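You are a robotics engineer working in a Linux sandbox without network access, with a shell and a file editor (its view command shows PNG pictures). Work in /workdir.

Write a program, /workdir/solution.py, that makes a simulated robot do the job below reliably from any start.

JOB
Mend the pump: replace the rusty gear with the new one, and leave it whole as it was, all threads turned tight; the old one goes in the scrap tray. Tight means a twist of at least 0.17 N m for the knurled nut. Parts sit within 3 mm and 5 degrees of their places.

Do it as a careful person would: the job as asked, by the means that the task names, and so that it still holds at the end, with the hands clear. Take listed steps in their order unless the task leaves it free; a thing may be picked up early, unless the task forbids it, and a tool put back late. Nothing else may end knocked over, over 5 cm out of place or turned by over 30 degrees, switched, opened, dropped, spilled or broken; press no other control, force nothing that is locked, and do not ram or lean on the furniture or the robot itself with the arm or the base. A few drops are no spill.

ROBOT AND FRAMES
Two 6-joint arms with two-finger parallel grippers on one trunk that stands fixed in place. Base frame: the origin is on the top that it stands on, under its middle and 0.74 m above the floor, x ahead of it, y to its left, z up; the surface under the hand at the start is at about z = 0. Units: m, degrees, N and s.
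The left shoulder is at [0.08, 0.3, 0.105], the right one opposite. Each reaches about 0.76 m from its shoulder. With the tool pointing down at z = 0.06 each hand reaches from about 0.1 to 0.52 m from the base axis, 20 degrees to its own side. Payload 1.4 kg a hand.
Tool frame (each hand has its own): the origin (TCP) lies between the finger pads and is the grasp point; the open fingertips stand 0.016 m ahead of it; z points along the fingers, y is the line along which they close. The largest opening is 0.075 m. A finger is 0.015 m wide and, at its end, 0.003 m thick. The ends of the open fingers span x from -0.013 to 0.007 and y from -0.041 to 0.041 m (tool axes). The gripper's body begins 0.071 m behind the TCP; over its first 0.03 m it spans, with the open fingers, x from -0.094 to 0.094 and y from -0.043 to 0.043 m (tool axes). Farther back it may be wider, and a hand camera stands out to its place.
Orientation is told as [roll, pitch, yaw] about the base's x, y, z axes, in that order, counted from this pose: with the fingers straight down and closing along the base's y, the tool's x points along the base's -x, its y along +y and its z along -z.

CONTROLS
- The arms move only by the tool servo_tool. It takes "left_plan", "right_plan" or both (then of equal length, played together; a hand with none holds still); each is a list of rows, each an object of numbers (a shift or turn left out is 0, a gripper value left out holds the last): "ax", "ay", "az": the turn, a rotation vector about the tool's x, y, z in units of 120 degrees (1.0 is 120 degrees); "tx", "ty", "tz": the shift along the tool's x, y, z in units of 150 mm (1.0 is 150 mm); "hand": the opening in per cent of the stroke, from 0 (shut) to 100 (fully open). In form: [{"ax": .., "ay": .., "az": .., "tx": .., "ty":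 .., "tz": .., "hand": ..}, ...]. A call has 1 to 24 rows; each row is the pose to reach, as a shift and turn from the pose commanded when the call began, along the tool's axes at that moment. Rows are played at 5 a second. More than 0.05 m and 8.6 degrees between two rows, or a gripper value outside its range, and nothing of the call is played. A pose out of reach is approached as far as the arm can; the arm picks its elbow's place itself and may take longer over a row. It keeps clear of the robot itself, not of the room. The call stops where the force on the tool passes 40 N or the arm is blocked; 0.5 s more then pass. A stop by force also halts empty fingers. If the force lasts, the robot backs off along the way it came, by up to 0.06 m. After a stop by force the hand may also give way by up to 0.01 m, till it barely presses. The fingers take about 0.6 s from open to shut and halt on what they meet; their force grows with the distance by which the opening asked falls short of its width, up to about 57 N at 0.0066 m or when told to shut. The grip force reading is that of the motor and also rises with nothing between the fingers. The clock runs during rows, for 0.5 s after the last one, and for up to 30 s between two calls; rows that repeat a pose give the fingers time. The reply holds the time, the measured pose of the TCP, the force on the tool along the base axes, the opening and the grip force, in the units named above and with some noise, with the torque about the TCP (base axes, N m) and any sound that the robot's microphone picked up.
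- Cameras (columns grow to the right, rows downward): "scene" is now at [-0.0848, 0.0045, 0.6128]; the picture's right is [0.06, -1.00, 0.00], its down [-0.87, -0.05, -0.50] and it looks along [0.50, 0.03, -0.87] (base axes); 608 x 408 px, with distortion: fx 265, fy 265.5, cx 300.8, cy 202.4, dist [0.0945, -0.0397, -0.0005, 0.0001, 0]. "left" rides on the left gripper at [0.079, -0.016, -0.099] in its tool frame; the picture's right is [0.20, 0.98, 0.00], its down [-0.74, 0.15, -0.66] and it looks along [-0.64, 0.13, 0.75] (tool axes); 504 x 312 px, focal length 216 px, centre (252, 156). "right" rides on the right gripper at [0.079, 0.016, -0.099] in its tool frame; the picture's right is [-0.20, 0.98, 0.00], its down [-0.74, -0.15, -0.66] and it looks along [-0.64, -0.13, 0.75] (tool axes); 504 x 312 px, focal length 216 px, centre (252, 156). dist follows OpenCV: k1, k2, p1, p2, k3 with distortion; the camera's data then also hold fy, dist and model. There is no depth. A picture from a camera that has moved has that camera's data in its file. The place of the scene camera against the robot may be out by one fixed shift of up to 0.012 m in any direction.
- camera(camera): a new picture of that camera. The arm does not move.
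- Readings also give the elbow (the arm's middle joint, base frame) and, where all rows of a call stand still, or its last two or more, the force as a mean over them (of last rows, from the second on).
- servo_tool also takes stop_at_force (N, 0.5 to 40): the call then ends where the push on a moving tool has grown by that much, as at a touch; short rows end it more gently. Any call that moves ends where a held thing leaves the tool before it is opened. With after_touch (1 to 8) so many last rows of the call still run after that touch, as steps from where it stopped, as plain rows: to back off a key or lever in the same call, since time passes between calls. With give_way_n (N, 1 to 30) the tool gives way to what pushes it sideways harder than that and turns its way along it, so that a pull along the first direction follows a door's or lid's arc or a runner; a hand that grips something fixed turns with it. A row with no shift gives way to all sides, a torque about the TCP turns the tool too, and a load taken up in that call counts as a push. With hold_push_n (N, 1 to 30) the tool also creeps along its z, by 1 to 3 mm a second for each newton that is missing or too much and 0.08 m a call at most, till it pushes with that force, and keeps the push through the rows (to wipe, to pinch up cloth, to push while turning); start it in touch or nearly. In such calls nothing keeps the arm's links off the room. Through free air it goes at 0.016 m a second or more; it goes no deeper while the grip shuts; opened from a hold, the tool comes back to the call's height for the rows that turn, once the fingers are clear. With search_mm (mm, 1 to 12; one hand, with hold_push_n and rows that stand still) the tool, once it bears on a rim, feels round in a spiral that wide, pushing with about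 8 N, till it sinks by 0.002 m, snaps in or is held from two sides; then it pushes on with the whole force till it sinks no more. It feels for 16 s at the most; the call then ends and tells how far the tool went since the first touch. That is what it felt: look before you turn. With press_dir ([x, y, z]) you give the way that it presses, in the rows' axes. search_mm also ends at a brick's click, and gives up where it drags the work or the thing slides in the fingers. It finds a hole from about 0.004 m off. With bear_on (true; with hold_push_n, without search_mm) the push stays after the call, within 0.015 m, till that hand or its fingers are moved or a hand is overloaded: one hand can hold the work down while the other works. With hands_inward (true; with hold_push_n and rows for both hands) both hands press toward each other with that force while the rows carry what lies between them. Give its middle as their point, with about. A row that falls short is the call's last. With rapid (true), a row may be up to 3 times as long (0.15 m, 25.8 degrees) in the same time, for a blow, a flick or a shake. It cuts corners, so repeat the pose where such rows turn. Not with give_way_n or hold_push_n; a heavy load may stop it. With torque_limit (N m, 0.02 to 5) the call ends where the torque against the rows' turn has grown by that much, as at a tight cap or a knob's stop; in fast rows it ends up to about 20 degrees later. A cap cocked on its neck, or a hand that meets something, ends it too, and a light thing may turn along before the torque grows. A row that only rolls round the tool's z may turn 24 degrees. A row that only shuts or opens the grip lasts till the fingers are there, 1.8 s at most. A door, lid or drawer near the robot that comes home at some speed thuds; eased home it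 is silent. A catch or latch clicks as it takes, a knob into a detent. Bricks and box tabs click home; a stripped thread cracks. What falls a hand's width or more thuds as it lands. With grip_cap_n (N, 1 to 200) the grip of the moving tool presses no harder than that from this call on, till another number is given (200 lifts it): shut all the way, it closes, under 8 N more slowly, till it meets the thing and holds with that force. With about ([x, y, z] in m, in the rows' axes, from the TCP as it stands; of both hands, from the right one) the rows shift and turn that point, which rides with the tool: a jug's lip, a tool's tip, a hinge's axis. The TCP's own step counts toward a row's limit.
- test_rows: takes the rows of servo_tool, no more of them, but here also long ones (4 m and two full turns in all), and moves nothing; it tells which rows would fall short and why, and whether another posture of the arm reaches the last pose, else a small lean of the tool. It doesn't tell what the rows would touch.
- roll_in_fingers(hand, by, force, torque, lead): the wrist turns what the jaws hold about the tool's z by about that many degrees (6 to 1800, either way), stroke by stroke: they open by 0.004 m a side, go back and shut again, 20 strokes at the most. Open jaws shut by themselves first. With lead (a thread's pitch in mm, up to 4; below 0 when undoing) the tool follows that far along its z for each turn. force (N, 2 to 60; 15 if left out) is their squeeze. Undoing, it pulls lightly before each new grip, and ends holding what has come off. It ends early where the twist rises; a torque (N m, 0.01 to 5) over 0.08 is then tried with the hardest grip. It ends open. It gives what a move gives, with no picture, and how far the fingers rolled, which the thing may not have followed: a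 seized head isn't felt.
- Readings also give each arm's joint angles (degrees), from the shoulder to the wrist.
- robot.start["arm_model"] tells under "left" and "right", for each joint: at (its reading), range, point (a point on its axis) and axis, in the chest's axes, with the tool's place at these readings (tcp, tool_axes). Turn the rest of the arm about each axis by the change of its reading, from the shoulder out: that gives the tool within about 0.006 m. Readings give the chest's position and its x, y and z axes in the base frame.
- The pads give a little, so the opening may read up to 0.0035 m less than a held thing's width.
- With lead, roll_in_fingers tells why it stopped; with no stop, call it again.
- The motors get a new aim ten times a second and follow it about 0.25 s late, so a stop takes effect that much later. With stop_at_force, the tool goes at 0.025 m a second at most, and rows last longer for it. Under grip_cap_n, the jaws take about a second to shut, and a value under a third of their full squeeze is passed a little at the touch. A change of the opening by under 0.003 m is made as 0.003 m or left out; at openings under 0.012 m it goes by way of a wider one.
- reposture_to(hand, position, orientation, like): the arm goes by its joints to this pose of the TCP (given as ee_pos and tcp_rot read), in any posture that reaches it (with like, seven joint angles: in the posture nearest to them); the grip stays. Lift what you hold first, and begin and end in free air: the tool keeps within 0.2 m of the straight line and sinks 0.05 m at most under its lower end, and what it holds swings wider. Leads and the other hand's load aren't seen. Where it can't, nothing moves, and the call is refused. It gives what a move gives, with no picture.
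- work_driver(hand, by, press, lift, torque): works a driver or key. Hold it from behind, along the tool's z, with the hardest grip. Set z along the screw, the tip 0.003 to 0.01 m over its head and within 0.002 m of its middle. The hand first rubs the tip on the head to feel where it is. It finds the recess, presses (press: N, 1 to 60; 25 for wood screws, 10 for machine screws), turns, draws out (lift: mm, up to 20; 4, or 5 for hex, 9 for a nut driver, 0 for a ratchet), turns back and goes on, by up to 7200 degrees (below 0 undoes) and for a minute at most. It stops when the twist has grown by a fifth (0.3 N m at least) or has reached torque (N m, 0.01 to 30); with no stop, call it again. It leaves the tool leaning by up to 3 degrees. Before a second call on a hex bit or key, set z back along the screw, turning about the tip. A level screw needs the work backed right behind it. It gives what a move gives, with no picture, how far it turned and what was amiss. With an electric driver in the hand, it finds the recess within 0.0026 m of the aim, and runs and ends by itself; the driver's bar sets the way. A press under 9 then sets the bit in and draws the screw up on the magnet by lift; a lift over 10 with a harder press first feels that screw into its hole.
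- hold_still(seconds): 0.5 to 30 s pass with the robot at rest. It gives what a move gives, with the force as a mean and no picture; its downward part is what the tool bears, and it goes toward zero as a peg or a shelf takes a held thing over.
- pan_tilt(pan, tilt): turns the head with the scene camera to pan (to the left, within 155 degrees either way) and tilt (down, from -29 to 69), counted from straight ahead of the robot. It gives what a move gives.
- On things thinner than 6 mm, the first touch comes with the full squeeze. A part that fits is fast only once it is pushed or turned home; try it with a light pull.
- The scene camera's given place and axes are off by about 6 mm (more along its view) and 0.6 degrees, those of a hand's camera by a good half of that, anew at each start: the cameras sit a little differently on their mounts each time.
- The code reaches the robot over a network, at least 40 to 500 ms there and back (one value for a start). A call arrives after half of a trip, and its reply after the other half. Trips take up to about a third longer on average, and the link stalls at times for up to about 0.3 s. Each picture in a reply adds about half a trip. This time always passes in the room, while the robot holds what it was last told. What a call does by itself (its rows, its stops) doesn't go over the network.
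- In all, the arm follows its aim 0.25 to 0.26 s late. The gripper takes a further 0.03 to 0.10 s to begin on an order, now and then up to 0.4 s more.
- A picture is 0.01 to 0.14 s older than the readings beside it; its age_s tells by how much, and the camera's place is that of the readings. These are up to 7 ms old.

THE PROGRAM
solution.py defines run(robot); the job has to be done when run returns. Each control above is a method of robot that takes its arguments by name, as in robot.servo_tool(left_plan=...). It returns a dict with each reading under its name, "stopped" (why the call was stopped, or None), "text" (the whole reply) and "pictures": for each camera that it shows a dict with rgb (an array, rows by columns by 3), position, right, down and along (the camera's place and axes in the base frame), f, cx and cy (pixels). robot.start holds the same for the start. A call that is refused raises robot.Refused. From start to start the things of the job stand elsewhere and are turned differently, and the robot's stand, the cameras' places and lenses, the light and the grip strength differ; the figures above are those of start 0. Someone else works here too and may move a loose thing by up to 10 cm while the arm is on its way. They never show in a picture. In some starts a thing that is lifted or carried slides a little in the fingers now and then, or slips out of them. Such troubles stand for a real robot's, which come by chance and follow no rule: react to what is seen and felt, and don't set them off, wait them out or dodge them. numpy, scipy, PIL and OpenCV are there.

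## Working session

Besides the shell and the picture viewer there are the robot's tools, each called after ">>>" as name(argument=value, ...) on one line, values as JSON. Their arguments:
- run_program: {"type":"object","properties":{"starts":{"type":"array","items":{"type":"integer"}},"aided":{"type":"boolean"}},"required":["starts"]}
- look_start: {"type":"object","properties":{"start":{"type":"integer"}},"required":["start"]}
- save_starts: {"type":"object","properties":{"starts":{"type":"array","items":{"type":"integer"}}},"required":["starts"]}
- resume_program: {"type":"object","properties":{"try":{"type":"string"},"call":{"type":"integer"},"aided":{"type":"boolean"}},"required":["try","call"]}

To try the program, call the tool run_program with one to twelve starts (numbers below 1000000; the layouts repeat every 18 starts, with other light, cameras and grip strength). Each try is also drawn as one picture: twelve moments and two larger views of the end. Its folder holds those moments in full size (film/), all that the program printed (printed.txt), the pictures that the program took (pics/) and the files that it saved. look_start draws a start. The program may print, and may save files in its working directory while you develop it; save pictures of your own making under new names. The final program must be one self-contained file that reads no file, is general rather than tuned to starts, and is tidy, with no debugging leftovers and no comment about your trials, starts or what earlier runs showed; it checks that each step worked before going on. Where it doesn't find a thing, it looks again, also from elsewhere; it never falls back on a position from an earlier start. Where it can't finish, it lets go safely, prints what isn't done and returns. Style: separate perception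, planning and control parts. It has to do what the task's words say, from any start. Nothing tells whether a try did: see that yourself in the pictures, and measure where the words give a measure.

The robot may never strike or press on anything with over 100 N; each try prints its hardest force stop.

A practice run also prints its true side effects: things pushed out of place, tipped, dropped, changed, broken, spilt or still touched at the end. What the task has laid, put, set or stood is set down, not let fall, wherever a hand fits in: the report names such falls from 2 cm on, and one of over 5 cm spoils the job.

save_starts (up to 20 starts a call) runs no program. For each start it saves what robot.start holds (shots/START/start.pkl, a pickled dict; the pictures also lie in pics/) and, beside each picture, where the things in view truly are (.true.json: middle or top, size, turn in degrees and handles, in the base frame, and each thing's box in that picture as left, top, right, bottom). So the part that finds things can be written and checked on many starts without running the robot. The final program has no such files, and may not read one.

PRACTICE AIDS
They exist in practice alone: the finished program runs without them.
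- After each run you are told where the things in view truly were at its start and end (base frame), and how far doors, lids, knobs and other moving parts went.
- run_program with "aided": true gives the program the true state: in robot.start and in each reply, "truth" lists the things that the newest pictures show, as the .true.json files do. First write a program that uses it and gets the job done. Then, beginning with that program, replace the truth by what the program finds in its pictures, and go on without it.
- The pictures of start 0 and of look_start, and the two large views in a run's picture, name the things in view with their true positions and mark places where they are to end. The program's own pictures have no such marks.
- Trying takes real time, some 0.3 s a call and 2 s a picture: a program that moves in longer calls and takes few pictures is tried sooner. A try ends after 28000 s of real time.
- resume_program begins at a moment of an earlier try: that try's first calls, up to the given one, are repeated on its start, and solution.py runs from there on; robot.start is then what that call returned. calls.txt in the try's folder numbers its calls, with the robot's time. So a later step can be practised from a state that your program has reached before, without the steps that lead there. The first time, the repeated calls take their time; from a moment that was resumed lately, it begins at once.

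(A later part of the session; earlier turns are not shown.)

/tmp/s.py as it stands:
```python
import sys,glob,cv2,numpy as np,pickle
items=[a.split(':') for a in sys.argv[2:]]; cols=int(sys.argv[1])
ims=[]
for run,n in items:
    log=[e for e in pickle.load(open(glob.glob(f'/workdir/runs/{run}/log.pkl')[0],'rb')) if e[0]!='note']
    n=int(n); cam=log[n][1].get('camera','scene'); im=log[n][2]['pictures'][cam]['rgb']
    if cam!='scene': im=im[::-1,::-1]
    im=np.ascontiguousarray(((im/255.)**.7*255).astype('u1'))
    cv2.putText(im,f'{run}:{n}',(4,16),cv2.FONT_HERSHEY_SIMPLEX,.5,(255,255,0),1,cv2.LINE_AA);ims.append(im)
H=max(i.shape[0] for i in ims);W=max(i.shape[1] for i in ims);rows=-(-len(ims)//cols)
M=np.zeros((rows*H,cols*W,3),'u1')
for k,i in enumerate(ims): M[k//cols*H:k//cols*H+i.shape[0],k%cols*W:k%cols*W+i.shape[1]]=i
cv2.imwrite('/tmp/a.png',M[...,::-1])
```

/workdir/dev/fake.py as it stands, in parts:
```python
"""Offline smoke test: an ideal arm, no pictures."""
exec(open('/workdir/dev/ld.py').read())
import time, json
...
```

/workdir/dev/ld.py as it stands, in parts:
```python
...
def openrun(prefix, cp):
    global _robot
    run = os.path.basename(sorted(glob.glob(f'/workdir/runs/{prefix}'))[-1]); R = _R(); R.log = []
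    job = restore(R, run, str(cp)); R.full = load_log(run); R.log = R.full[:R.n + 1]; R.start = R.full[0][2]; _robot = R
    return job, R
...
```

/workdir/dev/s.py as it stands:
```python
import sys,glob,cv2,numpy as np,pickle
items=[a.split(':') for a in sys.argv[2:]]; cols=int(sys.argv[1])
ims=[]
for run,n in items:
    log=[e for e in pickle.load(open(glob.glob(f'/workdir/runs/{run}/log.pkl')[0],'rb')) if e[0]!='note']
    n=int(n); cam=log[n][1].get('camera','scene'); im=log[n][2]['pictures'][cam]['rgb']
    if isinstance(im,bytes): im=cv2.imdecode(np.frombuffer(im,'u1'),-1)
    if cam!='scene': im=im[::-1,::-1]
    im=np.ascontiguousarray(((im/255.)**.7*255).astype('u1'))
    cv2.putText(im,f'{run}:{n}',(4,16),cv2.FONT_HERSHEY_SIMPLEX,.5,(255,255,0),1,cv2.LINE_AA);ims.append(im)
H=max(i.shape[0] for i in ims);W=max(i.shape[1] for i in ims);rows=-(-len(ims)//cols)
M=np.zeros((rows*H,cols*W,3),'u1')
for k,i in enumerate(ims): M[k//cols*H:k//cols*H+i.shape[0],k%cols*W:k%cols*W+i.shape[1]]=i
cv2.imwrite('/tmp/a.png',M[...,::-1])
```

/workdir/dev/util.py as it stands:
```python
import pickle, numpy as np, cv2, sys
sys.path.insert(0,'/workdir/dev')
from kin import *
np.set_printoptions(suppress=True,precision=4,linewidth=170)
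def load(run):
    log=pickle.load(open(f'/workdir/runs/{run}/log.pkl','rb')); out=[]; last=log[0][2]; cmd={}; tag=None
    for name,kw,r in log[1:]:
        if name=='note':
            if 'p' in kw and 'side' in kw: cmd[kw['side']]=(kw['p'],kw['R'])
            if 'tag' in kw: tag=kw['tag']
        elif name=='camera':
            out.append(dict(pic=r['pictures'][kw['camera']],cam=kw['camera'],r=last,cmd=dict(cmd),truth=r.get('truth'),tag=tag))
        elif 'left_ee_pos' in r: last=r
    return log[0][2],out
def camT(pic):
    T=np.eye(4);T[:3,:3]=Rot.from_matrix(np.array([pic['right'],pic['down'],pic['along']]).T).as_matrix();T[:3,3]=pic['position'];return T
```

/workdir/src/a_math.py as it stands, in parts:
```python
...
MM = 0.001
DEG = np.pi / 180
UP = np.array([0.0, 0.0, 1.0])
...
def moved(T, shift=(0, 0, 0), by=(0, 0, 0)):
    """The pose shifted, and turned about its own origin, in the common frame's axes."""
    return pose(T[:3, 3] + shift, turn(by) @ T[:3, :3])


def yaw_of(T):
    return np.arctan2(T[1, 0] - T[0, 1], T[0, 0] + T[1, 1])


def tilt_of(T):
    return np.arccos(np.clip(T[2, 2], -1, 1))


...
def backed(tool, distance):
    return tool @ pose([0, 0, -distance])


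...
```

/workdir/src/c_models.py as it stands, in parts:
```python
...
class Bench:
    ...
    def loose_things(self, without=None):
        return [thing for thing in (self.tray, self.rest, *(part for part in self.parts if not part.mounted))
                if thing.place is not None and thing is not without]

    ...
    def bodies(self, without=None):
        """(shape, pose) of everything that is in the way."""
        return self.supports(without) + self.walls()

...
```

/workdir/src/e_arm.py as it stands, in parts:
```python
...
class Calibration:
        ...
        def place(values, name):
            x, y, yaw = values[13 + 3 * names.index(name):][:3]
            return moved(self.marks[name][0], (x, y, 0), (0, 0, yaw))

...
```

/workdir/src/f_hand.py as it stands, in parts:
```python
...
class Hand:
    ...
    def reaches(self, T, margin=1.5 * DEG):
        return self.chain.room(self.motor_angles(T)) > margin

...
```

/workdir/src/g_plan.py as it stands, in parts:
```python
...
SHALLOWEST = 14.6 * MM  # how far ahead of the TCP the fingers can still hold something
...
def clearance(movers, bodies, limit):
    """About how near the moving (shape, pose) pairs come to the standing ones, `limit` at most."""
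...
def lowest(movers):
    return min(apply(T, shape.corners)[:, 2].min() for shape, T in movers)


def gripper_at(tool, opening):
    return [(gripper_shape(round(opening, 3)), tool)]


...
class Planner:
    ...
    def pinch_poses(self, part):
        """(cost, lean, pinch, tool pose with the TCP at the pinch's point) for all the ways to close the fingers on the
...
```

>>> run_program(starts=[20,21,22,23,24,25,26,27,28,29,30,31], aided=true)

```text
start 20: the program ran to its end; ended at 1372 s after 629 calls; force stops 0; side effects: none; picture: runs/030_start20/film.png
truly, at the start (base frame, m): new gear middle [0.362, 0.007, 0.018], turned 58.0 degrees; brass wear plate middle [0.34, 0.15, 0.049], turned -90.0 degrees; pump cover middle [0.34, 0.15, 0.062], turned -90.0 degrees; knurled nut middle [0.34, 0.2, 0.073], turned -90.0 degrees; knurled nut middle [0.34, 0.1, 0.073], turned -90.0 degrees; drive sprocket middle [0.34, 0.165, 0.079], turned -90.0 degrees; scrap tray top [0.36, -0.16, 0.004], turned -90.0 degrees; ribbed rest middle [0.37, 0.385, 0.009], turned -90.0 degrees; scrap tray middle [0.36, -0.16, 0.015], turned -90.0 degrees; leaflet middle [0.632, 0.069, 0.133], turned -91.0 degrees
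truly, at the end (base frame, m): long drive gear middle [0.34, 0.165, 0.056], turned -91.0 degrees; new gear middle [0.34, 0.135, 0.044], turned 73.0 degrees; brass wear plate middle [0.404, 0.385, 0.02], turned -90.0 degrees; pump cover middle [0.328, 0.384, 0.028], turned -90.0 degrees; knurled nut middle [0.231, 0.094, 0.012], turned 68.0 degrees; knurled nut middle [0.173, 0.132, 0.012], turned -81.0 degrees; drive sprocket middle [0.237, 0.15, 0.006], turned -93.0 degrees; rusty gear middle [0.331, -0.145, 0.022], turned -3.0 degrees; scrap tray top [0.36, -0.16, 0.004], turned -90.0 degrees; ribbed rest middle [0.37, 0.385, 0.009], turned -90.0 degrees; scrap tray middle [0.36, -0.16, 0.015], turned -90.0 degrees; leaflet middle [0.632, 0.069, 0.133], turned -91.0 degrees
Trying to take off the sprocket: the sprocket slipped from the fingers.
Trying to put on the wear plate: the wear plate slipped from the fingers.
Trying to put on the wear plate: the wear plate is not to be found.
Trying to put on the wear plate: the wear plate is not to be found.
Trying to put on the wear plate: the wear plate is not to be found.
Trying to put on the wear plate: the wear plate is not to be found.
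GIVE UP put on the wear plate

start 21: the program ran to its end; ended at 770 s after 354 calls; force stops 0; side effects: none; picture: runs/030_start21/film.png
truly, at the start (base frame, m): new gear middle [0.25, 0.02, 0.018], turned -172.0 degrees; brass wear plate middle [0.34, 0.15, 0.049], turned -90.0 degrees; pump cover middle [0.34, 0.15, 0.062], turned -90.0 degrees; knurled nut middle [0.34, 0.2, 0.073], turned -90.0 degrees; knurled nut middle [0.34, 0.1, 0.073], turned -90.0 degrees; drive sprocket middle [0.34, 0.165, 0.079], turned -90.0 degrees; scrap tray top [0.36, -0.16, 0.004], turned -90.0 degrees; ribbed rest middle [0.37, 0.385, 0.009], turned -90.0 degrees; scrap tray middle [0.36, -0.16, 0.015], turned -90.0 degrees; leaflet middle [0.62, 0.153, 0.133], turned -86.0 degrees
truly, at the end (base frame, m): long drive gear middle [0.34, 0.165, 0.056], turned -89.0 degrees; new gear middle [0.34, 0.135, 0.044], turned -145.0 degrees; brass wear plate middle [0.481, 0.232, 0.003], turned -59.0 degrees; pump cover middle [0.329, 0.384, 0.028], turned -90.0 degrees; knurled nut middle [0.224, 0.092, 0.012], turned 58.0 degrees; knurled nut middle [0.245, 0.109, 0.012], turned 107.0 degrees; drive sprocket middle [0.228, 0.152, 0.006], turned -90.0 degrees; rusty gear middle [0.329, -0.144, 0.022], turned -18.0 degrees; scrap tray top [0.36, -0.16, 0.004], turned -90.0 degrees; ribbed rest middle [0.37, 0.385, 0.009], turned -90.0 degrees; leaflet middle [0.621, 0.153, 0.133], turned -87.0 degrees; scrap tray middle [0.36, -0.16, 0.015], turned -90.0 degrees
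Trying to take off the second nut: the second nut slipped from the fingers.
Trying to take off the wear plate: the wear plate slipped from the fingers.
Trying to scrap the rusty gear: the rusty gear slipped from the fingers.
Trying to put on the wear plate: the hand cannot get at the wear plate.
Trying to put on the wear plate: the hand cannot get at the wear plate.
Trying to put on the wear plate: the hand cannot get at the wear plate.
Trying to put on the wear plate: the hand cannot get at the wear plate.
GIVE UP put on the wear plate

start 22: the program ran to its end; ended at 2076 s after 989 calls; force stops 0; side effects: none; picture: runs/030_start22/film.png
truly, at the start (base frame, m): new gear middle [0.414, 0.114, 0.018], turned 41.0 degrees; brass wear plate middle [0.29, 0.15, 0.049], turned -90.0 degrees; pump cover middle [0.29, 0.15, 0.062], turned -90.0 degrees; knurled nut middle [0.29, 0.2, 0.073], turned -90.0 degrees; knurled nut middle [0.29, 0.1, 0.073], turned -90.0 degrees; drive sprocket middle [0.29, 0.165, 0.079], turned -90.0 degrees; scrap tray top [0.178, -0.09, 0.004], turned -86.0 degrees; ribbed rest middle [0.32, 0.385, 0.009], turned -90.0 degrees; leaflet middle [0.574, 0.225, 0.133], turned -86.0 degrees; scrap tray middle [0.178, -0.09, 0.015], turned -86.0 degrees
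truly, at the end (base frame, m): long drive gear middle [0.29, 0.165, 0.056], turned -90.0 degrees; brass wear plate middle [0.29, 0.15, 0.049], turned -90.0 degrees; pump cover middle [0.29, 0.151, 0.062], turned -90.0 degrees; knurled nut middle [0.053, 0.053, 0.012], turned 95.0 degrees; knurled nut middle [0.205, 0.023, 0.012], turned 50.0 degrees; drive sprocket middle [0.191, 0.128, 0.006], turned -90.0 degrees; rusty gear middle [0.148, -0.076, 0.022], turned -49.0 degrees; scrap tray top [0.178, -0.09, 0.004], turned -86.0 degrees; ribbed rest middle [0.32, 0.386, 0.009], turned -90.0 degrees; leaflet middle [0.574, 0.225, 0.133], turned -86.0 degrees; scrap tray middle [0.178, -0.09, 0.015], turned -86.0 degrees
Trying to take off the sprocket: the sprocket slipped from the fingers.
Trying to take off the cover: the cover slipped from the fingers.
Trying to put on the cover: the cover slipped from the fingers.
Trying to screw on the first nut: the first nut slipped from the fingers.
Trying to screw on the first nut: the first nut is not to be found.
Trying to screw on the first nut: the first nut is not to be found.
Trying to screw on the first nut: the first nut is not to be found.
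Trying to screw on the first nut: the first nut is not to be found.
GIVE UP screw on the first nut

start 23: the program ran to its end; ended at 1582 s after 651 calls; force stops 0; side effects: none; picture: runs/030_start23/film.png
truly, at the start (base frame, m): new gear middle [0.239, 0.238, 0.018], turned -14.0 degrees; brass wear plate middle [0.34, 0.15, 0.049], turned -90.0 degrees; pump cover middle [0.34, 0.15, 0.062], turned -90.0 degrees; knurled nut middle [0.34, 0.2, 0.073], turned -90.0 degrees; knurled nut middle [0.34, 0.1, 0.073], turned -90.0 degrees; drive sprocket middle [0.34, 0.165, 0.079], turned -90.0 degrees; scrap tray top [0.36, -0.16, 0.004], turned -90.0 degrees; ribbed rest middle [0.37, 0.385, 0.009], turned -90.0 degrees; scrap tray middle [0.36, -0.16, 0.015], turned -90.0 degrees; leaflet middle [0.616, 0.18, 0.133], turned -94.0 degrees
truly, at the end (base frame, m): long drive gear middle [0.34, 0.165, 0.056], turned -90.0 degrees; new gear middle [0.34, 0.135, 0.044], turned -36.0 degrees; brass wear plate middle [0.34, 0.15, 0.049], turned -90.0 degrees; pump cover middle [0.32, 0.383, 0.028], turned -89.0 degrees; knurled nut middle [0.23, 0.093, 0.012], turned 150.0 degrees; knurled nut middle [0.175, 0.139, 0.012], turned -74.0 degrees; drive sprocket middle [0.228, 0.153, 0.006], turned -90.0 degrees; rusty gear middle [0.391, -0.19, 0.022], turned 0.0 degrees; scrap tray top [0.36, -0.16, 0.004], turned -90.0 degrees; ribbed rest middle [0.37, 0.385, 0.009], turned -90.0 degrees; leaflet middle [0.616, 0.18, 0.133], turned -94.0 degrees; scrap tray middle [0.36, -0.16, 0.015], turned -90.0 degrees
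Trying to take off the first nut: the first nut slipped from the fingers.
Trying to take off the second nut: the second nut slipped from the fingers.
Trying to put on the cover: the cover slipped from the fingers.
Trying to put on the cover: the cover is not to be found.
Trying to put on the cover: the cover is not to be found.
Trying to put on the cover: the cover is not to be found.
Trying to put on the cover: the cover is not to be found.
GIVE UP put on the cover

start 24: the program ran to its end; ended at 1318 s after 642 calls; force stops 0; side effects: none; picture: runs/030_start24/film.png
truly, at the start (base frame, m): new gear middle [0.287, -0.022, 0.018], turned -128.0 degrees; brass wear plate middle [0.29, 0.15, 0.049], turned -90.0 degrees; pump cover middle [0.29, 0.15, 0.062], turned -90.0 degrees; knurled nut middle [0.29, 0.2, 0.073], turned -90.0 degrees; knurled nut middle [0.29, 0.1, 0.073], turned -90.0 degrees; drive sprocket middle [0.29, 0.165, 0.079], turned -90.0 degrees; scrap tray top [0.31, -0.16, 0.004], turned -90.0 degrees; ribbed rest middle [0.32, 0.385, 0.009], turned -90.0 degrees; leaflet middle [0.519, 0.154, 0.133], turned -90.0 degrees; scrap tray middle [0.31, -0.16, 0.015], turned -90.0 degrees
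truly, at the end (base frame, m): long drive gear middle [0.29, 0.165, 0.056], turned -89.0 degrees; new gear middle [0.29, 0.136, 0.044], turned -109.0 degrees; brass wear plate middle [0.355, 0.384, 0.02], turned -90.0 degrees; pump cover middle [0.277, 0.385, 0.028], turned -90.0 degrees; knurled nut middle [0.185, 0.058, 0.012], turned -125.0 degrees; knurled nut middle [0.208, 0.011, 0.012], turned 36.0 degrees; drive sprocket middle [0.185, 0.13, 0.006], turned -88.0 degrees; rusty gear middle [0.284, -0.144, 0.022], turned -10.0 degrees; scrap tray top [0.31, -0.16, 0.004], turned -90.0 degrees; ribbed rest middle [0.32, 0.385, 0.009], turned -90.0 degrees; leaflet middle [0.519, 0.154, 0.133], turned -90.0 degrees; scrap tray middle [0.31, -0.16, 0.015], turned -90.0 degrees
Trying to take off the sprocket: the sprocket slipped from the fingers.
Trying to take off the second nut: the second nut slipped from the fingers.
Trying to put on the wear plate: the wear plate slipped from the fingers.
Trying to put on the wear plate: the wear plate is not to be found.
Trying to put on the wear plate: the wear plate is not to be found.
Trying to put on the wear plate: the wear plate is not to be found.
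Trying to put on the wear plate: the wear plate is not to be found.
GIVE UP put on the wear plate

start 25: the program ran to its end; ended at 1089 s after 612 calls; force stops 0; side effects: none; picture: runs/030_start25/film.png
truly, at the start (base frame, m): new gear middle [0.38, 0.1, 0.018], turned 161.0 degrees; brass wear plate middle [0.29, 0.15, 0.049], turned -90.0 degrees; pump cover middle [0.29, 0.15, 0.062], turned -90.0 degrees; knurled nut middle [0.29, 0.2, 0.073], turned -90.0 degrees; knurled nut middle [0.29, 0.1, 0.073], turned -90.0 degrees; drive sprocket middle [0.29, 0.165, 0.079], turned -90.0 degrees; scrap tray top [0.31, -0.16, 0.004], turned -90.0 degrees; leaflet middle [0.527, 0.274, 0.133], turned -88.0 degrees; ribbed rest middle [0.32, 0.385, 0.009], turned -90.0 degrees; scrap tray middle [0.31, -0.16, 0.015], turned -90.0 degrees
truly, at the end (base frame, m): long drive gear middle [0.291, 0.165, 0.056], turned -90.0 degrees; brass wear plate middle [0.29, 0.15, 0.049], turned -90.0 degrees; pump cover middle [0.291, 0.15, 0.062], turned -90.0 degrees; knurled nut middle [0.29, 0.2, 0.073], turned -148.0 degrees; knurled nut middle [0.29, 0.1, 0.073], turned 170.0 degrees; drive sprocket middle [0.291, 0.165, 0.079], turned -120.0 degrees; rusty gear middle [0.282, -0.146, 0.022], turned -10.0 degrees; scrap tray top [0.31, -0.161, 0.004], turned -89.0 degrees; leaflet middle [0.533, 0.286, 0.133], turned -87.0 degrees; ribbed rest middle [0.319, 0.381, 0.009], turned -90.0 degrees; scrap tray middle [0.31, -0.161, 0.015], turned -89.0 degrees
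Trying to screw on the first nut: the first nut slipped from the fingers.
Trying to screw on the first nut: the first nut slipped from the fingers.
Trying to click on the sprocket: the sprocket slipped from the fingers.
DONE

start 26: the program ran to its end; ended at 804 s after 371 calls; force stops 0; side effects: none; picture: runs/030_start26/film.png
truly, at the start (base frame, m): new gear middle [0.279, 0.276, 0.018], turned -150.0 degrees; brass wear plate middle [0.34, 0.15, 0.049], turned -90.0 degrees; pump cover middle [0.34, 0.15, 0.062], turned -90.0 degrees; knurled nut middle [0.34, 0.2, 0.073], turned -90.0 degrees; knurled nut middle [0.34, 0.1, 0.073], turned -90.0 degrees; drive sprocket middle [0.34, 0.165, 0.079], turned -90.0 degrees; scrap tray top [0.36, -0.16, 0.004], turned -90.0 degrees; ribbed rest middle [0.37, 0.385, 0.009], turned -90.0 degrees; scrap tray middle [0.36, -0.16, 0.015], turned -90.0 degrees; leaflet middle [0.599, 0.185, 0.133], turned -93.0 degrees
truly, at the end (base frame, m): long drive gear middle [0.34, 0.165, 0.056], turned -91.0 degrees; new gear middle [0.341, 0.135, 0.044], turned -179.0 degrees; brass wear plate middle [0.198, 0.169, 0.005], turned -101.0 degrees; pump cover middle [0.326, 0.386, 0.028], turned -90.0 degrees; knurled nut middle [0.223, 0.09, 0.012], turned 179.0 degrees; knurled nut middle [0.162, 0.132, 0.012], turned 89.0 degrees; drive sprocket middle [0.238, 0.151, 0.01], turned 151.0 degrees; rusty gear middle [0.331, -0.146, 0.022], turned -5.0 degrees; scrap tray top [0.36, -0.16, 0.004], turned -90.0 degrees; ribbed rest middle [0.37, 0.385, 0.009], turned -90.0 degrees; leaflet middle [0.599, 0.185, 0.133], turned -93.0 degrees; scrap tray middle [0.36, -0.16, 0.015], turned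 -90.0 degrees
Trying to take off the sprocket: the sprocket slipped from the fingers.
Trying to take off the first nut: the first nut slipped from the fingers.
Trying to take off the wear plate: the wear plate slipped from the fingers.
Trying to take off the wear plate: the wear plate is not to be found.
Trying to put in the new gear: the new gear slipped from the fingers.
Trying to put on the wear plate: the hand cannot get at the wear plate.
Trying to put on the wear plate: the hand cannot get at the wear plate.
Trying to put on the wear plate: the hand cannot get at the wear plate.
Trying to put on the wear plate: the hand cannot get at the wear plate.
GIVE UP put on the wear plate

start 27: the program ran to its end; ended at 1371 s after 680 calls; force stops 0; side effects: none; picture: runs/030_start27/film.png
truly, at the start (base frame, m): new gear middle [0.286, -0.159, 0.018], turned 51.0 degrees; brass wear plate middle [0.34, 0.05, 0.049], turned -90.0 degrees; pump cover middle [0.34, 0.05, 0.062], turned -90.0 degrees; knurled nut middle [0.34, 0.1, 0.073], turned -90.0 degrees; knurled nut middle [0.34, 0.0, 0.073], turned -90.0 degrees; drive sprocket middle [0.34, 0.065, 0.079], turned -90.0 degrees; scrap tray top [0.36, -0.26, 0.004], turned -90.0 degrees; ribbed rest middle [0.37, 0.285, 0.009], turned -90.0 degrees; scrap tray middle [0.36, -0.26, 0.015], turned -90.0 degrees; leaflet middle [0.623, 0.087, 0.133], turned -91.0 degrees
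truly, at the end (base frame, m): long drive gear middle [0.34, 0.065, 0.056], turned -90.0 degrees; new gear middle [0.341, 0.035, 0.044], turned 73.0 degrees; brass wear plate middle [0.407, 0.287, 0.02], turned -90.0 degrees; pump cover middle [0.327, 0.286, 0.028], turned -90.0 degrees; knurled nut middle [0.233, 0.079, 0.012], turned -83.0 degrees; knurled nut middle [0.185, 0.042, 0.012], turned 86.0 degrees; drive sprocket middle [0.25, 0.022, 0.006], turned -146.0 degrees; rusty gear middle [0.336, -0.257, 0.022], turned -8.0 degrees; scrap tray top [0.36, -0.26, 0.004], turned -90.0 degrees; ribbed rest middle [0.37, 0.285, 0.009], turned -90.0 degrees; scrap tray middle [0.36, -0.26, 0.015], turned -90.0 degrees; leaflet middle [0.623, 0.087, 0.133], turned -91.0 degrees
Trying to take off the sprocket: the sprocket slipped from the fingers.
Trying to put in the new gear: the new gear slipped from the fingers.
Trying to put on the wear plate: the wear plate slipped from the fingers.
Trying to put on the wear plate: the wear plate is not to be found.
Trying to put on the wear plate: the wear plate is not to be found.
Trying to put on the wear plate: the wear plate is not to be found.
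Trying to put on the wear plate: the wear plate is not to be found.
GIVE UP put on the wear plate

start 28: the program ran to its end; ended at 807 s after 445 calls; force stops 0; side effects: none; picture: runs/030_start28/film.png
truly, at the start (base frame, m): new gear middle [0.294, 0.01, 0.018], turned 116.0 degrees; brass wear plate middle [0.34, 0.15, 0.049], turned -90.0 degrees; pump cover middle [0.34, 0.15, 0.062], turned -90.0 degrees; knurled nut middle [0.34, 0.2, 0.073], turned -90.0 degrees; knurled nut middle [0.34, 0.1, 0.073], turned -90.0 degrees; drive sprocket middle [0.34, 0.165, 0.079], turned -90.0 degrees; scrap tray top [0.36, -0.16, 0.004], turned -90.0 degrees; ribbed rest middle [0.37, 0.385, 0.009], turned -90.0 degrees; scrap tray middle [0.36, -0.16, 0.015], turned -90.0 degrees; leaflet middle [0.629, 0.093, 0.133], turned -98.0 degrees
truly, at the end (base frame, m): long drive gear middle [0.34, 0.165, 0.056], turned -91.0 degrees; brass wear plate middle [0.34, 0.15, 0.049], turned -90.0 degrees; pump cover middle [0.34, 0.15, 0.062], turned -90.0 degrees; knurled nut middle [0.34, 0.2, 0.073], turned 173.0 degrees; knurled nut middle [0.34, 0.1, 0.073], turned 22.0 degrees; drive sprocket middle [0.34, 0.165, 0.079], turned -90.0 degrees; rusty gear middle [0.336, -0.149, 0.022], turned -4.0 degrees; scrap tray top [0.36, -0.16, 0.004], turned -90.0 degrees; ribbed rest middle [0.37, 0.385, 0.009], turned -90.0 degrees; leaflet middle [0.629, 0.093, 0.133], turned -98.0 degrees; scrap tray middle [0.36, -0.16, 0.015], turned -90.0 degrees
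Trying to screw on the second nut: the second nut slipped from the fingers.
DONE

start 29: the program ran to its end; ended at 927 s after 479 calls; force stops 0; side effects: none; picture: runs/030_start29/film.png
truly, at the start (base frame, m): new gear middle [0.308, -0.04, 0.018], turned -119.0 degrees; brass wear plate middle [0.34, 0.15, 0.049], turned -90.0 degrees; pump cover middle [0.34, 0.15, 0.062], turned -90.0 degrees; knurled nut middle [0.34, 0.2, 0.073], turned -90.0 degrees; knurled nut middle [0.34, 0.1, 0.073], turned -90.0 degrees; drive sprocket middle [0.34, 0.165, 0.079], turned -90.0 degrees; scrap tray top [0.36, -0.16, 0.004], turned -90.0 degrees; ribbed rest middle [0.37, 0.385, 0.009], turned -90.0 degrees; scrap tray middle [0.36, -0.16, 0.015], turned -90.0 degrees; leaflet middle [0.584, 0.05, 0.133], turned -86.0 degrees
truly, at the end (base frame, m): long drive gear middle [0.34, 0.165, 0.056], turned -90.0 degrees; brass wear plate middle [0.34, 0.15, 0.049], turned -90.0 degrees; pump cover middle [0.34, 0.151, 0.062], turned -90.0 degrees; knurled nut middle [0.34, 0.2, 0.073], turned 173.0 degrees; knurled nut middle [0.34, 0.1, 0.073], turned 30.0 degrees; drive sprocket middle [0.34, 0.165, 0.079], turned -90.0 degrees; rusty gear middle [0.33, -0.142, 0.022], turned -3.0 degrees; scrap tray top [0.36, -0.16, 0.004], turned -90.0 degrees; ribbed rest middle [0.37, 0.385, 0.009], turned -90.0 degrees; leaflet middle [0.584, 0.05, 0.133], turned -86.0 degrees; scrap tray middle [0.36, -0.16, 0.015], turned -90.0 degrees
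Trying to take off the second nut: the second nut slipped from the fingers.
Trying to take off the cover: the cover slipped from the fingers.
Trying to put in the new gear: the new gear slipped from the fingers.
DONE

start 30: the program ran to its end; ended at 1264 s after 634 calls; force stops 0; side effects: none; picture: runs/030_start30/film.png
truly, at the start (base frame, m): new gear middle [0.208, 0.023, 0.018], turned -103.0 degrees; brass wear plate middle [0.34, 0.05, 0.049], turned -90.0 degrees; pump cover middle [0.34, 0.05, 0.062], turned -90.0 degrees; knurled nut middle [0.34, 0.1, 0.073], turned -90.0 degrees; knurled nut middle [0.34, 0.0, 0.073], turned -90.0 degrees; drive sprocket middle [0.34, 0.065, 0.079], turned -90.0 degrees; scrap tray top [0.376, -0.121, 0.004], turned -178.0 degrees; ribbed rest middle [0.37, 0.285, 0.009], turned -90.0 degrees; scrap tray middle [0.376, -0.121, 0.015], turned -178.0 degrees; leaflet middle [0.583, 0.102, 0.133], turned -88.0 degrees
truly, at the end (base frame, m): long drive gear middle [0.34, 0.065, 0.056], turned -90.0 degrees; brass wear plate middle [0.34, 0.051, 0.049], turned -90.0 degrees; pump cover middle [0.34, 0.051, 0.062], turned -90.0 degrees; knurled nut middle [0.34, 0.1, 0.073], turned 23.0 degrees; knurled nut middle [0.34, 0.0, 0.073], turned 94.0 degrees; drive sprocket middle [0.34, 0.065, 0.079], turned -90.0 degrees; rusty gear middle [0.371, -0.092, 0.021], turned 39.0 degrees; scrap tray top [0.376, -0.121, 0.004], turned -178.0 degrees; ribbed rest middle [0.37, 0.285, 0.009], turned -90.0 degrees; leaflet middle [0.583, 0.102, 0.133], turned -88.0 degrees; scrap tray middle [0.376, -0.121, 0.015], turned -178.0 degrees
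Trying to scrap the rusty gear: the rusty gear slipped from the fingers.
Trying to put in the new gear: the new gear slipped from the fingers.
Trying to put in the new gear: the new gear slipped from the fingers.
Trying to put on the cover: the cover slipped from the fingers.
DONE

start 31: the program ran to its end; ended at 1016 s after 543 calls; force stops 0; side effects: none; picture: runs/030_start31/film.png
truly, at the start (base frame, m): new gear middle [0.25, -0.045, 0.018], turned -71.0 degrees; brass wear plate middle [0.34, 0.15, 0.049], turned -90.0 degrees; pump cover middle [0.34, 0.15, 0.062], turned -90.0 degrees; knurled nut middle [0.34, 0.2, 0.073], turned -90.0 degrees; knurled nut middle [0.34, 0.1, 0.073], turned -90.0 degrees; drive sprocket middle [0.34, 0.165, 0.079], turned -90.0 degrees; scrap tray top [0.36, -0.16, 0.004], turned -90.0 degrees; ribbed rest middle [0.37, 0.385, 0.009], turned -90.0 degrees; scrap tray middle [0.36, -0.16, 0.015], turned -90.0 degrees; leaflet middle [0.56, 0.023, 0.133], turned -93.0 degrees
truly, at the end (base frame, m): long drive gear middle [0.34, 0.165, 0.056], turned -90.0 degrees; brass wear plate middle [0.34, 0.151, 0.049], turned -90.0 degrees; pump cover middle [0.34, 0.15, 0.062], turned -90.0 degrees; knurled nut middle [0.34, 0.1, 0.073], turned 170.0 degrees; knurled nut middle [0.34, 0.2, 0.073], turned 54.0 degrees; drive sprocket middle [0.34, 0.165, 0.079], turned -90.0 degrees; rusty gear middle [0.332, -0.145, 0.022], turned -5.0 degrees; scrap tray top [0.36, -0.16, 0.004], turned -90.0 degrees; ribbed rest middle [0.37, 0.385, 0.009], turned -90.0 degrees; leaflet middle [0.56, 0.023, 0.133], turned -93.0 degrees; scrap tray middle [0.36, -0.16, 0.015], turned -90.0 degrees
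Trying to take off the first nut: the first nut slipped from the fingers.
Trying to screw on the first nut: the first nut slipped from the fingers.
DONE
```

```bash
cd /workdir; for s in 20 23; do echo "-- $s"; grep -A32 -E "INJECT (wear|cover)" runs/030_start$s/log.txt | grep -v travelled | cut -c1-170 | head -40; done
```

```text
-- 20
215 INJECT wear plate 3 22
216 SLIPPED wear plate 0.0 [407.64 387.52  87.24] 
216 TROUBLE 2 put on the wear plate | the wear plate slipped from the fingers | install > put_in > travel > inject > check_hold
216 CHECKPOINT t2 call 216
220    hunt view 0.71 T:(404,385,17 y-90 t0)
222    hunt view 0.0 T:(404,385,17 y-90 t0)
222    lead 0 0.42 [400.2  158.25  25.57] 68.49
222    lead 0 0.14 [399.63 425.96   2.06] 31.35
222    lead 0 0.0 [343.31 150.53  77.3 ] 0.0
222    lead 0 0.0 [298.31 150.17  37.3 ] 0.0
224    hunt view 0.68 T:(404,385,17 y-90 t0)
226    hunt view 0.69 T:(404,385,17 y-90 t0)
228    hunt view 0.69 T:(404,385,17 y-90 t0)
228    lead 1 0.16 [402.72 140.38  30.53] 75.83
228    lead 1 0.13 [271.94 138.92  33.41] 80.81
228    lead 1 0.12 [344.43 156.53  53.39] 30.09
232    hunt view 0.46 T:(404,385,17 y-90 t0)
234    hunt view 0.0 T:(404,385,17 y-90 t0)
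234    lead 2 0.15 [393.13 154.35  45.21] 65.05
234    lead 2 0.12 [344.42 156.52  53.44] 30.16
236    hunt view 0.65 T:(404,385,17 y-90 t0)
238    hunt view 0.75 T:(404,385,17 y-90 t0)
238    lead 3 0.17 [341.31 152.26  57.55] 13.65
238    lead 3 0.0 [355.31 154.39  22.77] 63.4
-- 23
259 INJECT cover 3 17
260 SLIPPED cover 0.0 [348.02 384.62  87.21] 
260 TROUBLE 3 put on the cover | the cover slipped from the fingers | install > put_in > travel > inject > check_hold
260 CHECKPOINT t3 call 260
264    hunt view 0.57 T:(320,383,17 y-89 t0)
266    hunt view 0.0 T:(320,383,17 y-89 t0)
266    lead 0 0.48 [356.38 157.8   58.85] 4.79
266    lead 0 0.18 [316.76 171.57  12.83] 137.15
266    lead 0 0.12 [347.5  408.41  19.28] 162.86
266    lead 0 0.0 [374.7  142.03  33.09] 117.26
268    hunt view 0.67 T:(320,383,17 y-89 t0)
270    hunt view 0.64 T:(320,383,17 y-89 t0)
272    hunt view 0.65 T:(320,383,17 y-89 t0)
272    lead 1 0.24 [399.39 149.38  37.16] 124.49
272    lead 1 0.09 [310.97 173.02  23.33] 108.72
272    lead 1 0.08 [357.62 147.32  44.  ] 164.25
276    hunt view 0.71 T:(320,383,17 y-89 t0)
278    hunt view 0.0 T:(320,383,17 y-89 t0)
278    lead 2 0.19 [338.47 422.35   7.86] 166.92
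278    lead 2 0.08 [357.61 147.32  44.01] 164.28
280    hunt view 0.64 T:(320,383,17 y-89 t0)
282    hunt view 0.0 T:(320,383,17 y-89 t0)
282    lead 3 0.25 [336.52 423.86  11.53] 169.24
282    lead 3 0.18 [359.12 156.16  55.48] 170.19
```

```bash
cd /workdir; python3 dev/s.py 3 030_start20:220 030_start20:222 030_start23:264 030_start23:266 030_start21:340 030_start26:365 2>&1 | tail -1; grep -E "hunt view|spot" runs/030_start21/log.txt | tail -3 | cut -c1-100;  grep -E "hunt view|spot" runs/030_start26/log.txt | tail -3 | cut -c1-100; cat dev/vis.py | sed -n '/def draw/,/def read_pose/p'
```

```text
KeyError: 'scene'
320    hunt view 0.8 T:(329,-144,4 y-18 t0)
324    spot new gear  0.52 [245.24  16.88  -0.52   7.7    0.06] [-0.04 -0.44 -0.53 -0.06  0.01 -0.34
326    spot new gear  0.53 [245.22  17.09  -0.4    7.98   0.03] [-0.02  0.21  0.12 -0.02 -0.02  0.27
342    hunt view 0.68 T:(280,276,0 y-150 t0)
346    spot new gear fallen 0.52 [284.29 272.47  -2.36 137.47   0.36] [ 0.38 -0.26 -0.55  0.01 -0.36
348    spot new gear fallen 0.5 [284.13 271.99  -2.42 137.45   0.18] [-0.16 -0.48 -0.05  0.16 -0.09 
def draw(view, bodies, s=3, crop=None, rot=True, blockers=True, label=None, g=.7):
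    im=cv2.resize(((view.rgb/255.)**g*255).astype('u1'),None,fx=s,fy=s,interpolation=cv2.INTER_CUBIC)
    cols=[(0,255,0),(255,0,255),(255,255,0),(0,255,255),(255,80,80),(255,255,255)]
    for k,(sh,T) in enumerate(bodies):
        idx=view.visible(sh,T,[b for j,b in enumerate(bodies) if j!=k],blockers)
        for u,v in (view.project(apply(T,sh.points[idx]))+.5)*s-.5:
            u,v=int(round(u)),int(round(v)); im[v:v+(2 if s>3 else 1),u:u+2]=cols[k%6]
    if rot: im=im[::-1,::-1]
    if crop is not None:
        x0,y0,x1,y1=[int(c*s) for c in crop]; im=im[y0:y1,x0:x1]
    im=np.ascontiguousarray(im)
    if label: cv2.putText(im,label,(4,14),cv2.FONT_HERSHEY_SIMPLEX,.45,(255,255,0),1,cv2.LINE_AA)
    return im
def tile(ims, cols, out='/tmp/a.png'):
    H=max(i.shape[0] for i in ims);W=max(i.shape[1] for i in ims);rows=-(-len(ims)//cols)
    M=np.zeros((rows*H,cols*W,3),'u1')
    for k,i in enumerate(ims): M[k//cols*H:k//cols*H+i.shape[0],k%cols*W:k%cols*W+i.shape[1]]=i
    cv2.imwrite(out,M[...,::-1])
def read_pose(r,side):
```

```bash
cd /workdir; for s in 21 26; do grep -A14 -E "INJECT (wear)" runs/030_start$s/log.txt | grep -v travelled | cut -c1-170 | head -16; grep -E "CLOSE wear" runs/030_start$s/log.txt | cut -c1-150; done; python3 dev/s.py 2 030_start20:220 030_start20:222 030_start23:264 030_start23:266
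```

```text
262 INJECT wear plate 6 21
263 SLIPPED wear plate 0.0 [389.56 232.47 108.22] 
263 TROUBLE 2 take off the wear plate | the wear plate slipped from the fingers | take_off > put_aside > park > travel > inject > check_hold
263 CHECKPOINT t2 call 263
267    hunt view 0.7 T:(481,232,0 y-59 t0)
269    hunt view 0.75 T:(481,232,0 y-59 t0)
269    lead 0 1.74 [479.77 228.7    0.13] 0.7
271    hunt view 0.68 T:(481,232,0 y-59 t0)
273    hunt view 0.72 T:(481,232,0 y-59 t0)
273    CLOSE wear plate 1.95 [479.3  228.44   0.57] 0.43 30.74
273 CHECKPOINT 8 call 273
273    CLOSE wear plate 1.95 [479.3  228.44   0.57] 0.43 30.74
146 INJECT wear plate 4 21
147 SLIPPED wear plate 0.0 [373.98 187.59 109.04] 
147 TROUBLE 3 take off the wear plate | the wear plate slipped from the fingers | take_off > put_aside > park > travel > inject > check_hold
147 CHECKPOINT t3 call 147
151    hunt view 0.65 T:(330,154,46 y-95 t86)
153    hunt view 0.59 T:(330,154,46 y-95 t86)
153    lead 0 0.45 [333.49 149.25  72.05] 85.84
153    lead 0 0.0 [345.75 144.25  37.22] 11.18
153    lead 0 0.0 [329.69 140.08  37.24] 77.77
155    hunt view 0.61 T:(330,154,46 y-95 t86)
157    hunt view 0.58 T:(330,154,46 y-95 t86)
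169    CLOSE wear plate 0.15 [326.76 151.49  81.05] 75.06 -5.4
237    CLOSE wear plate 0.46 [501.02 156.35  16.22] 62.23 -14.29
274    CLOSE wear plate 0.55 [329.67 151.02  72.02] 72.25 -4.37
290    CLOSE wear plate 1.9 [202.49 163.82   4.78] 6.39 169.05
```

View /tmp/a.png

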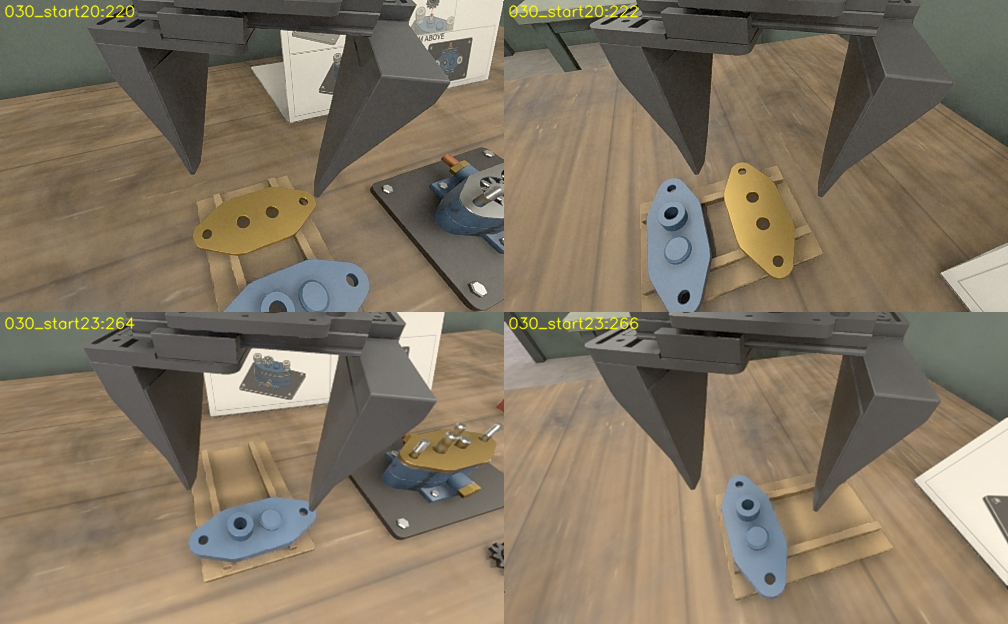

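```bash
cd /workdir; grep TROUBLE runs/030_start21/log.txt runs/030_start26/log.txt runs/030_start22/log.txt | cut -c1-150; cat > dev/why.py <<'E'
exec(open('/workdir/dev/ld.py').read())
def why(job, part):
    M = job.mechanic; P = M.planner; hand = M.hand; B = M.bench; c = Counter()
    names = {id(t.shape): t.name for t in (B.tray, B.rest, B.leaflet, *B.parts)}
    for cost, lean, pinch, tool in P.pinch_poses(part):
        opening, margin = pinch.snug, 1 * MM
        bottom = lowest([(part.shape, part.place)]); floor = (bottom if bottom < 5 * MM else 0) + 0.3 * MM
        deepest = max(pinch.depth, (floor - lowest(gripper_at(tool, opening))) / -tool[2, 2])
        k = part.pinches.index(pinch)
        if deepest > SHALLOWEST: c[k, 'too shallow'] += 1; continue
        if not hand.reaches(backed(tool, deepest), 3 * DEG): c[k, 'reach'] += 1; continue
        T = backed(tool, SHALLOWEST)
        if not clearance(gripper_at(T, pinch.width + 4 * MM), [(part.shape, part.place)], 1 * MM) > 0: c[k, 'self'] += 1; continue
        hit = [names.get(id(b[0]), 'pump/robot') for b in B.bodies(part) if clearance(gripper_at(moved(T, UP * margin), opening), [b], margin) < margin]
        c[k, ' '.join(hit) or 'way in / body / ok'] += 1
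    print(part.name, part.place[:3, 3] / MM, yaw_of(part.place) / DEG, tilt_of(part.place) / DEG, 'leaflet', B.leaflet.place[:2, 3] / MM)
    for t in B.loose_things(part): print('  ', t.name, np.round(t.place[:3, 3] / MM), round(tilt_of(t.place) / DEG))
    for k in sorted(c): print('   ', k, c[k])
if len(sys.argv) > 2:
    job, R = openrun(sys.argv[1], sys.argv[2]); R.next = {'text': ''}
    why(job, [p for p in job.bench.parts if sys.argv[3] in p.name][0])
E
export OMP_NUM_THREADS=1; python3 dev/why.py 030_start21 t4 plate; python3 dev/why.py 030_start26 t6 plate
```

```text
runs/030_start21/log.txt:101 TROUBLE 1 take off the second nut | the second nut slipped from the fingers | take_off > put_aside > park > travel > inje
runs/030_start21/log.txt:263 TROUBLE 2 take off the wear plate | the wear plate slipped from the fingers | take_off > put_aside > park > travel > inje
runs/030_start21/log.txt:284 TROUBLE 3 scrap the rusty gear | the rusty gear slipped from the fingers | discard > scrap > travel > check_hold
runs/030_start21/log.txt:347 TROUBLE 4 put on the wear plate | the hand cannot get at the wear plate | install > put_in > fetch > pick_up > best_grip
runs/030_start21/log.txt:349 TROUBLE 5 put on the wear plate | the hand cannot get at the wear plate | install > put_in > fetch > pick_up > best_grip
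runs/030_start21/log.txt:351 TROUBLE 6 put on the wear plate | the hand cannot get at the wear plate | install > put_in > fetch > pick_up > best_grip
runs/030_start21/log.txt:352 TROUBLE 7 put on the wear plate | the hand cannot get at the wear plate | install > put_in > fetch > pick_up > best_grip
runs/030_start26/log.txt:23 TROUBLE 1 take off the sprocket | the sprocket slipped from the fingers | take_off > put_aside > park > travel > inject > 
runs/030_start26/log.txt:64 TROUBLE 2 take off the first nut | the first nut slipped from the fingers | take_off > put_aside > park > travel > check_h
runs/030_start26/log.txt:147 TROUBLE 3 take off the wear plate | the wear plate slipped from the fingers | take_off > put_aside > park > travel > inje
runs/030_start26/log.txt:259 TROUBLE 4 take off the wear plate | the wear plate is not to be found | recover > take_stock > seek
runs/030_start26/log.txt:332 TROUBLE 5 put in the new gear | the new gear slipped from the fingers | install_gear > install > put_in > travel > inject
runs/030_start26/log.txt:364 TROUBLE 6 put on the wear plate | the hand cannot get at the wear plate | install > put_in > fetch > pick_up > best_grip
runs/030_start26/log.txt:366 TROUBLE 7 put on the wear plate | the hand cannot get at the wear plate | install > put_in > fetch > pick_up > best_grip
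runs/030_start26/log.txt:368 TROUBLE 8 put on the wear plate | the hand cannot get at the wear plate | install > put_in > fetch > pick_up > best_grip
runs/030_start26/log.txt:369 TROUBLE 9 put on the wear plate | the hand cannot get at the wear plate | install > put_in > fetch > pick_up > best_grip
runs/030_start22/log.txt:24 TROUBLE 1 take off the sprocket | the sprocket slipped from the fingers | take_off > put_aside > park > travel > inject > 
runs/030_start22/log.txt:127 TROUBLE 2 take off the cover | the cover slipped from the fingers | take_off > put_aside > park > travel > check_hold
runs/030_start22/log.txt:250 TROUBLE 3 put on the cover | the cover slipped from the fingers | install > put_in > travel > inject > check_hold
runs/030_start22/log.txt:298 TROUBLE 4 screw on the first nut | the first nut slipped from the fingers | screw_on > put_in > travel > inject > check_h
runs/030_start22/log.txt:422 TROUBLE 5 screw on the first nut | the first nut is not to be found | recover > take_stock > seek
runs/030_start22/log.txt:567 TROUBLE 6 screw on the first nut | the first nut is not to be found | recover > take_stock > seek
runs/030_start22/log.txt:701 TROUBLE 7 screw on the first nut | the first nut is not to be found | recover > take_stock > seek
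runs/030_start22/log.txt:987 TROUBLE 8 screw on the first nut | the first nut is not to be found | screw_on > put_in > fetch > pick_up > seek
wear plate [479.30853665 228.42496959  -1.72686545] 30.739212588610304 0.0 leaflet [524.22536414 143.67238034]
   scrap tray [ 354. -166.    1.] 0
   ribbed rest [369. 385.  -1.] 0
   rusty gear [ 324. -150.    6.] 0
   cover [328. 385.  17.] 0
   first nut [223.  91.  -0.] 0
   second nut [239. 107.  24.] 68
   sprocket [224. 150.   2.] 0
    (0, 'leaflet') 1
    (0, 'reach') 1
    (0, 'too shallow') 16
    (1, 'leaflet') 1
    (1, 'reach') 1
    (1, 'too shallow') 16
    (2, 'leaflet') 1
    (2, 'reach') 1
    (2, 'too shallow') 16
wear plate [202.742917   163.76114311   2.49869103] 169.0508929973069 6.394090387890341 leaflet [509.66136762 189.56275998]
   scrap tray [ 364. -169.    4.] 0
   ribbed rest [374. 382.  -2.] 0
   rusty gear [ 335. -155.    9.] 0
   cover [330. 383.  16.] 0
   first nut [227.  84.  25.] 179
   second nut [175. 128.  -0.] 0
   sprocket [242. 146.   0.] 0
    (0, 'too shallow') 18
    (1, 'too shallow') 18
    (2, 'too shallow') 18
```

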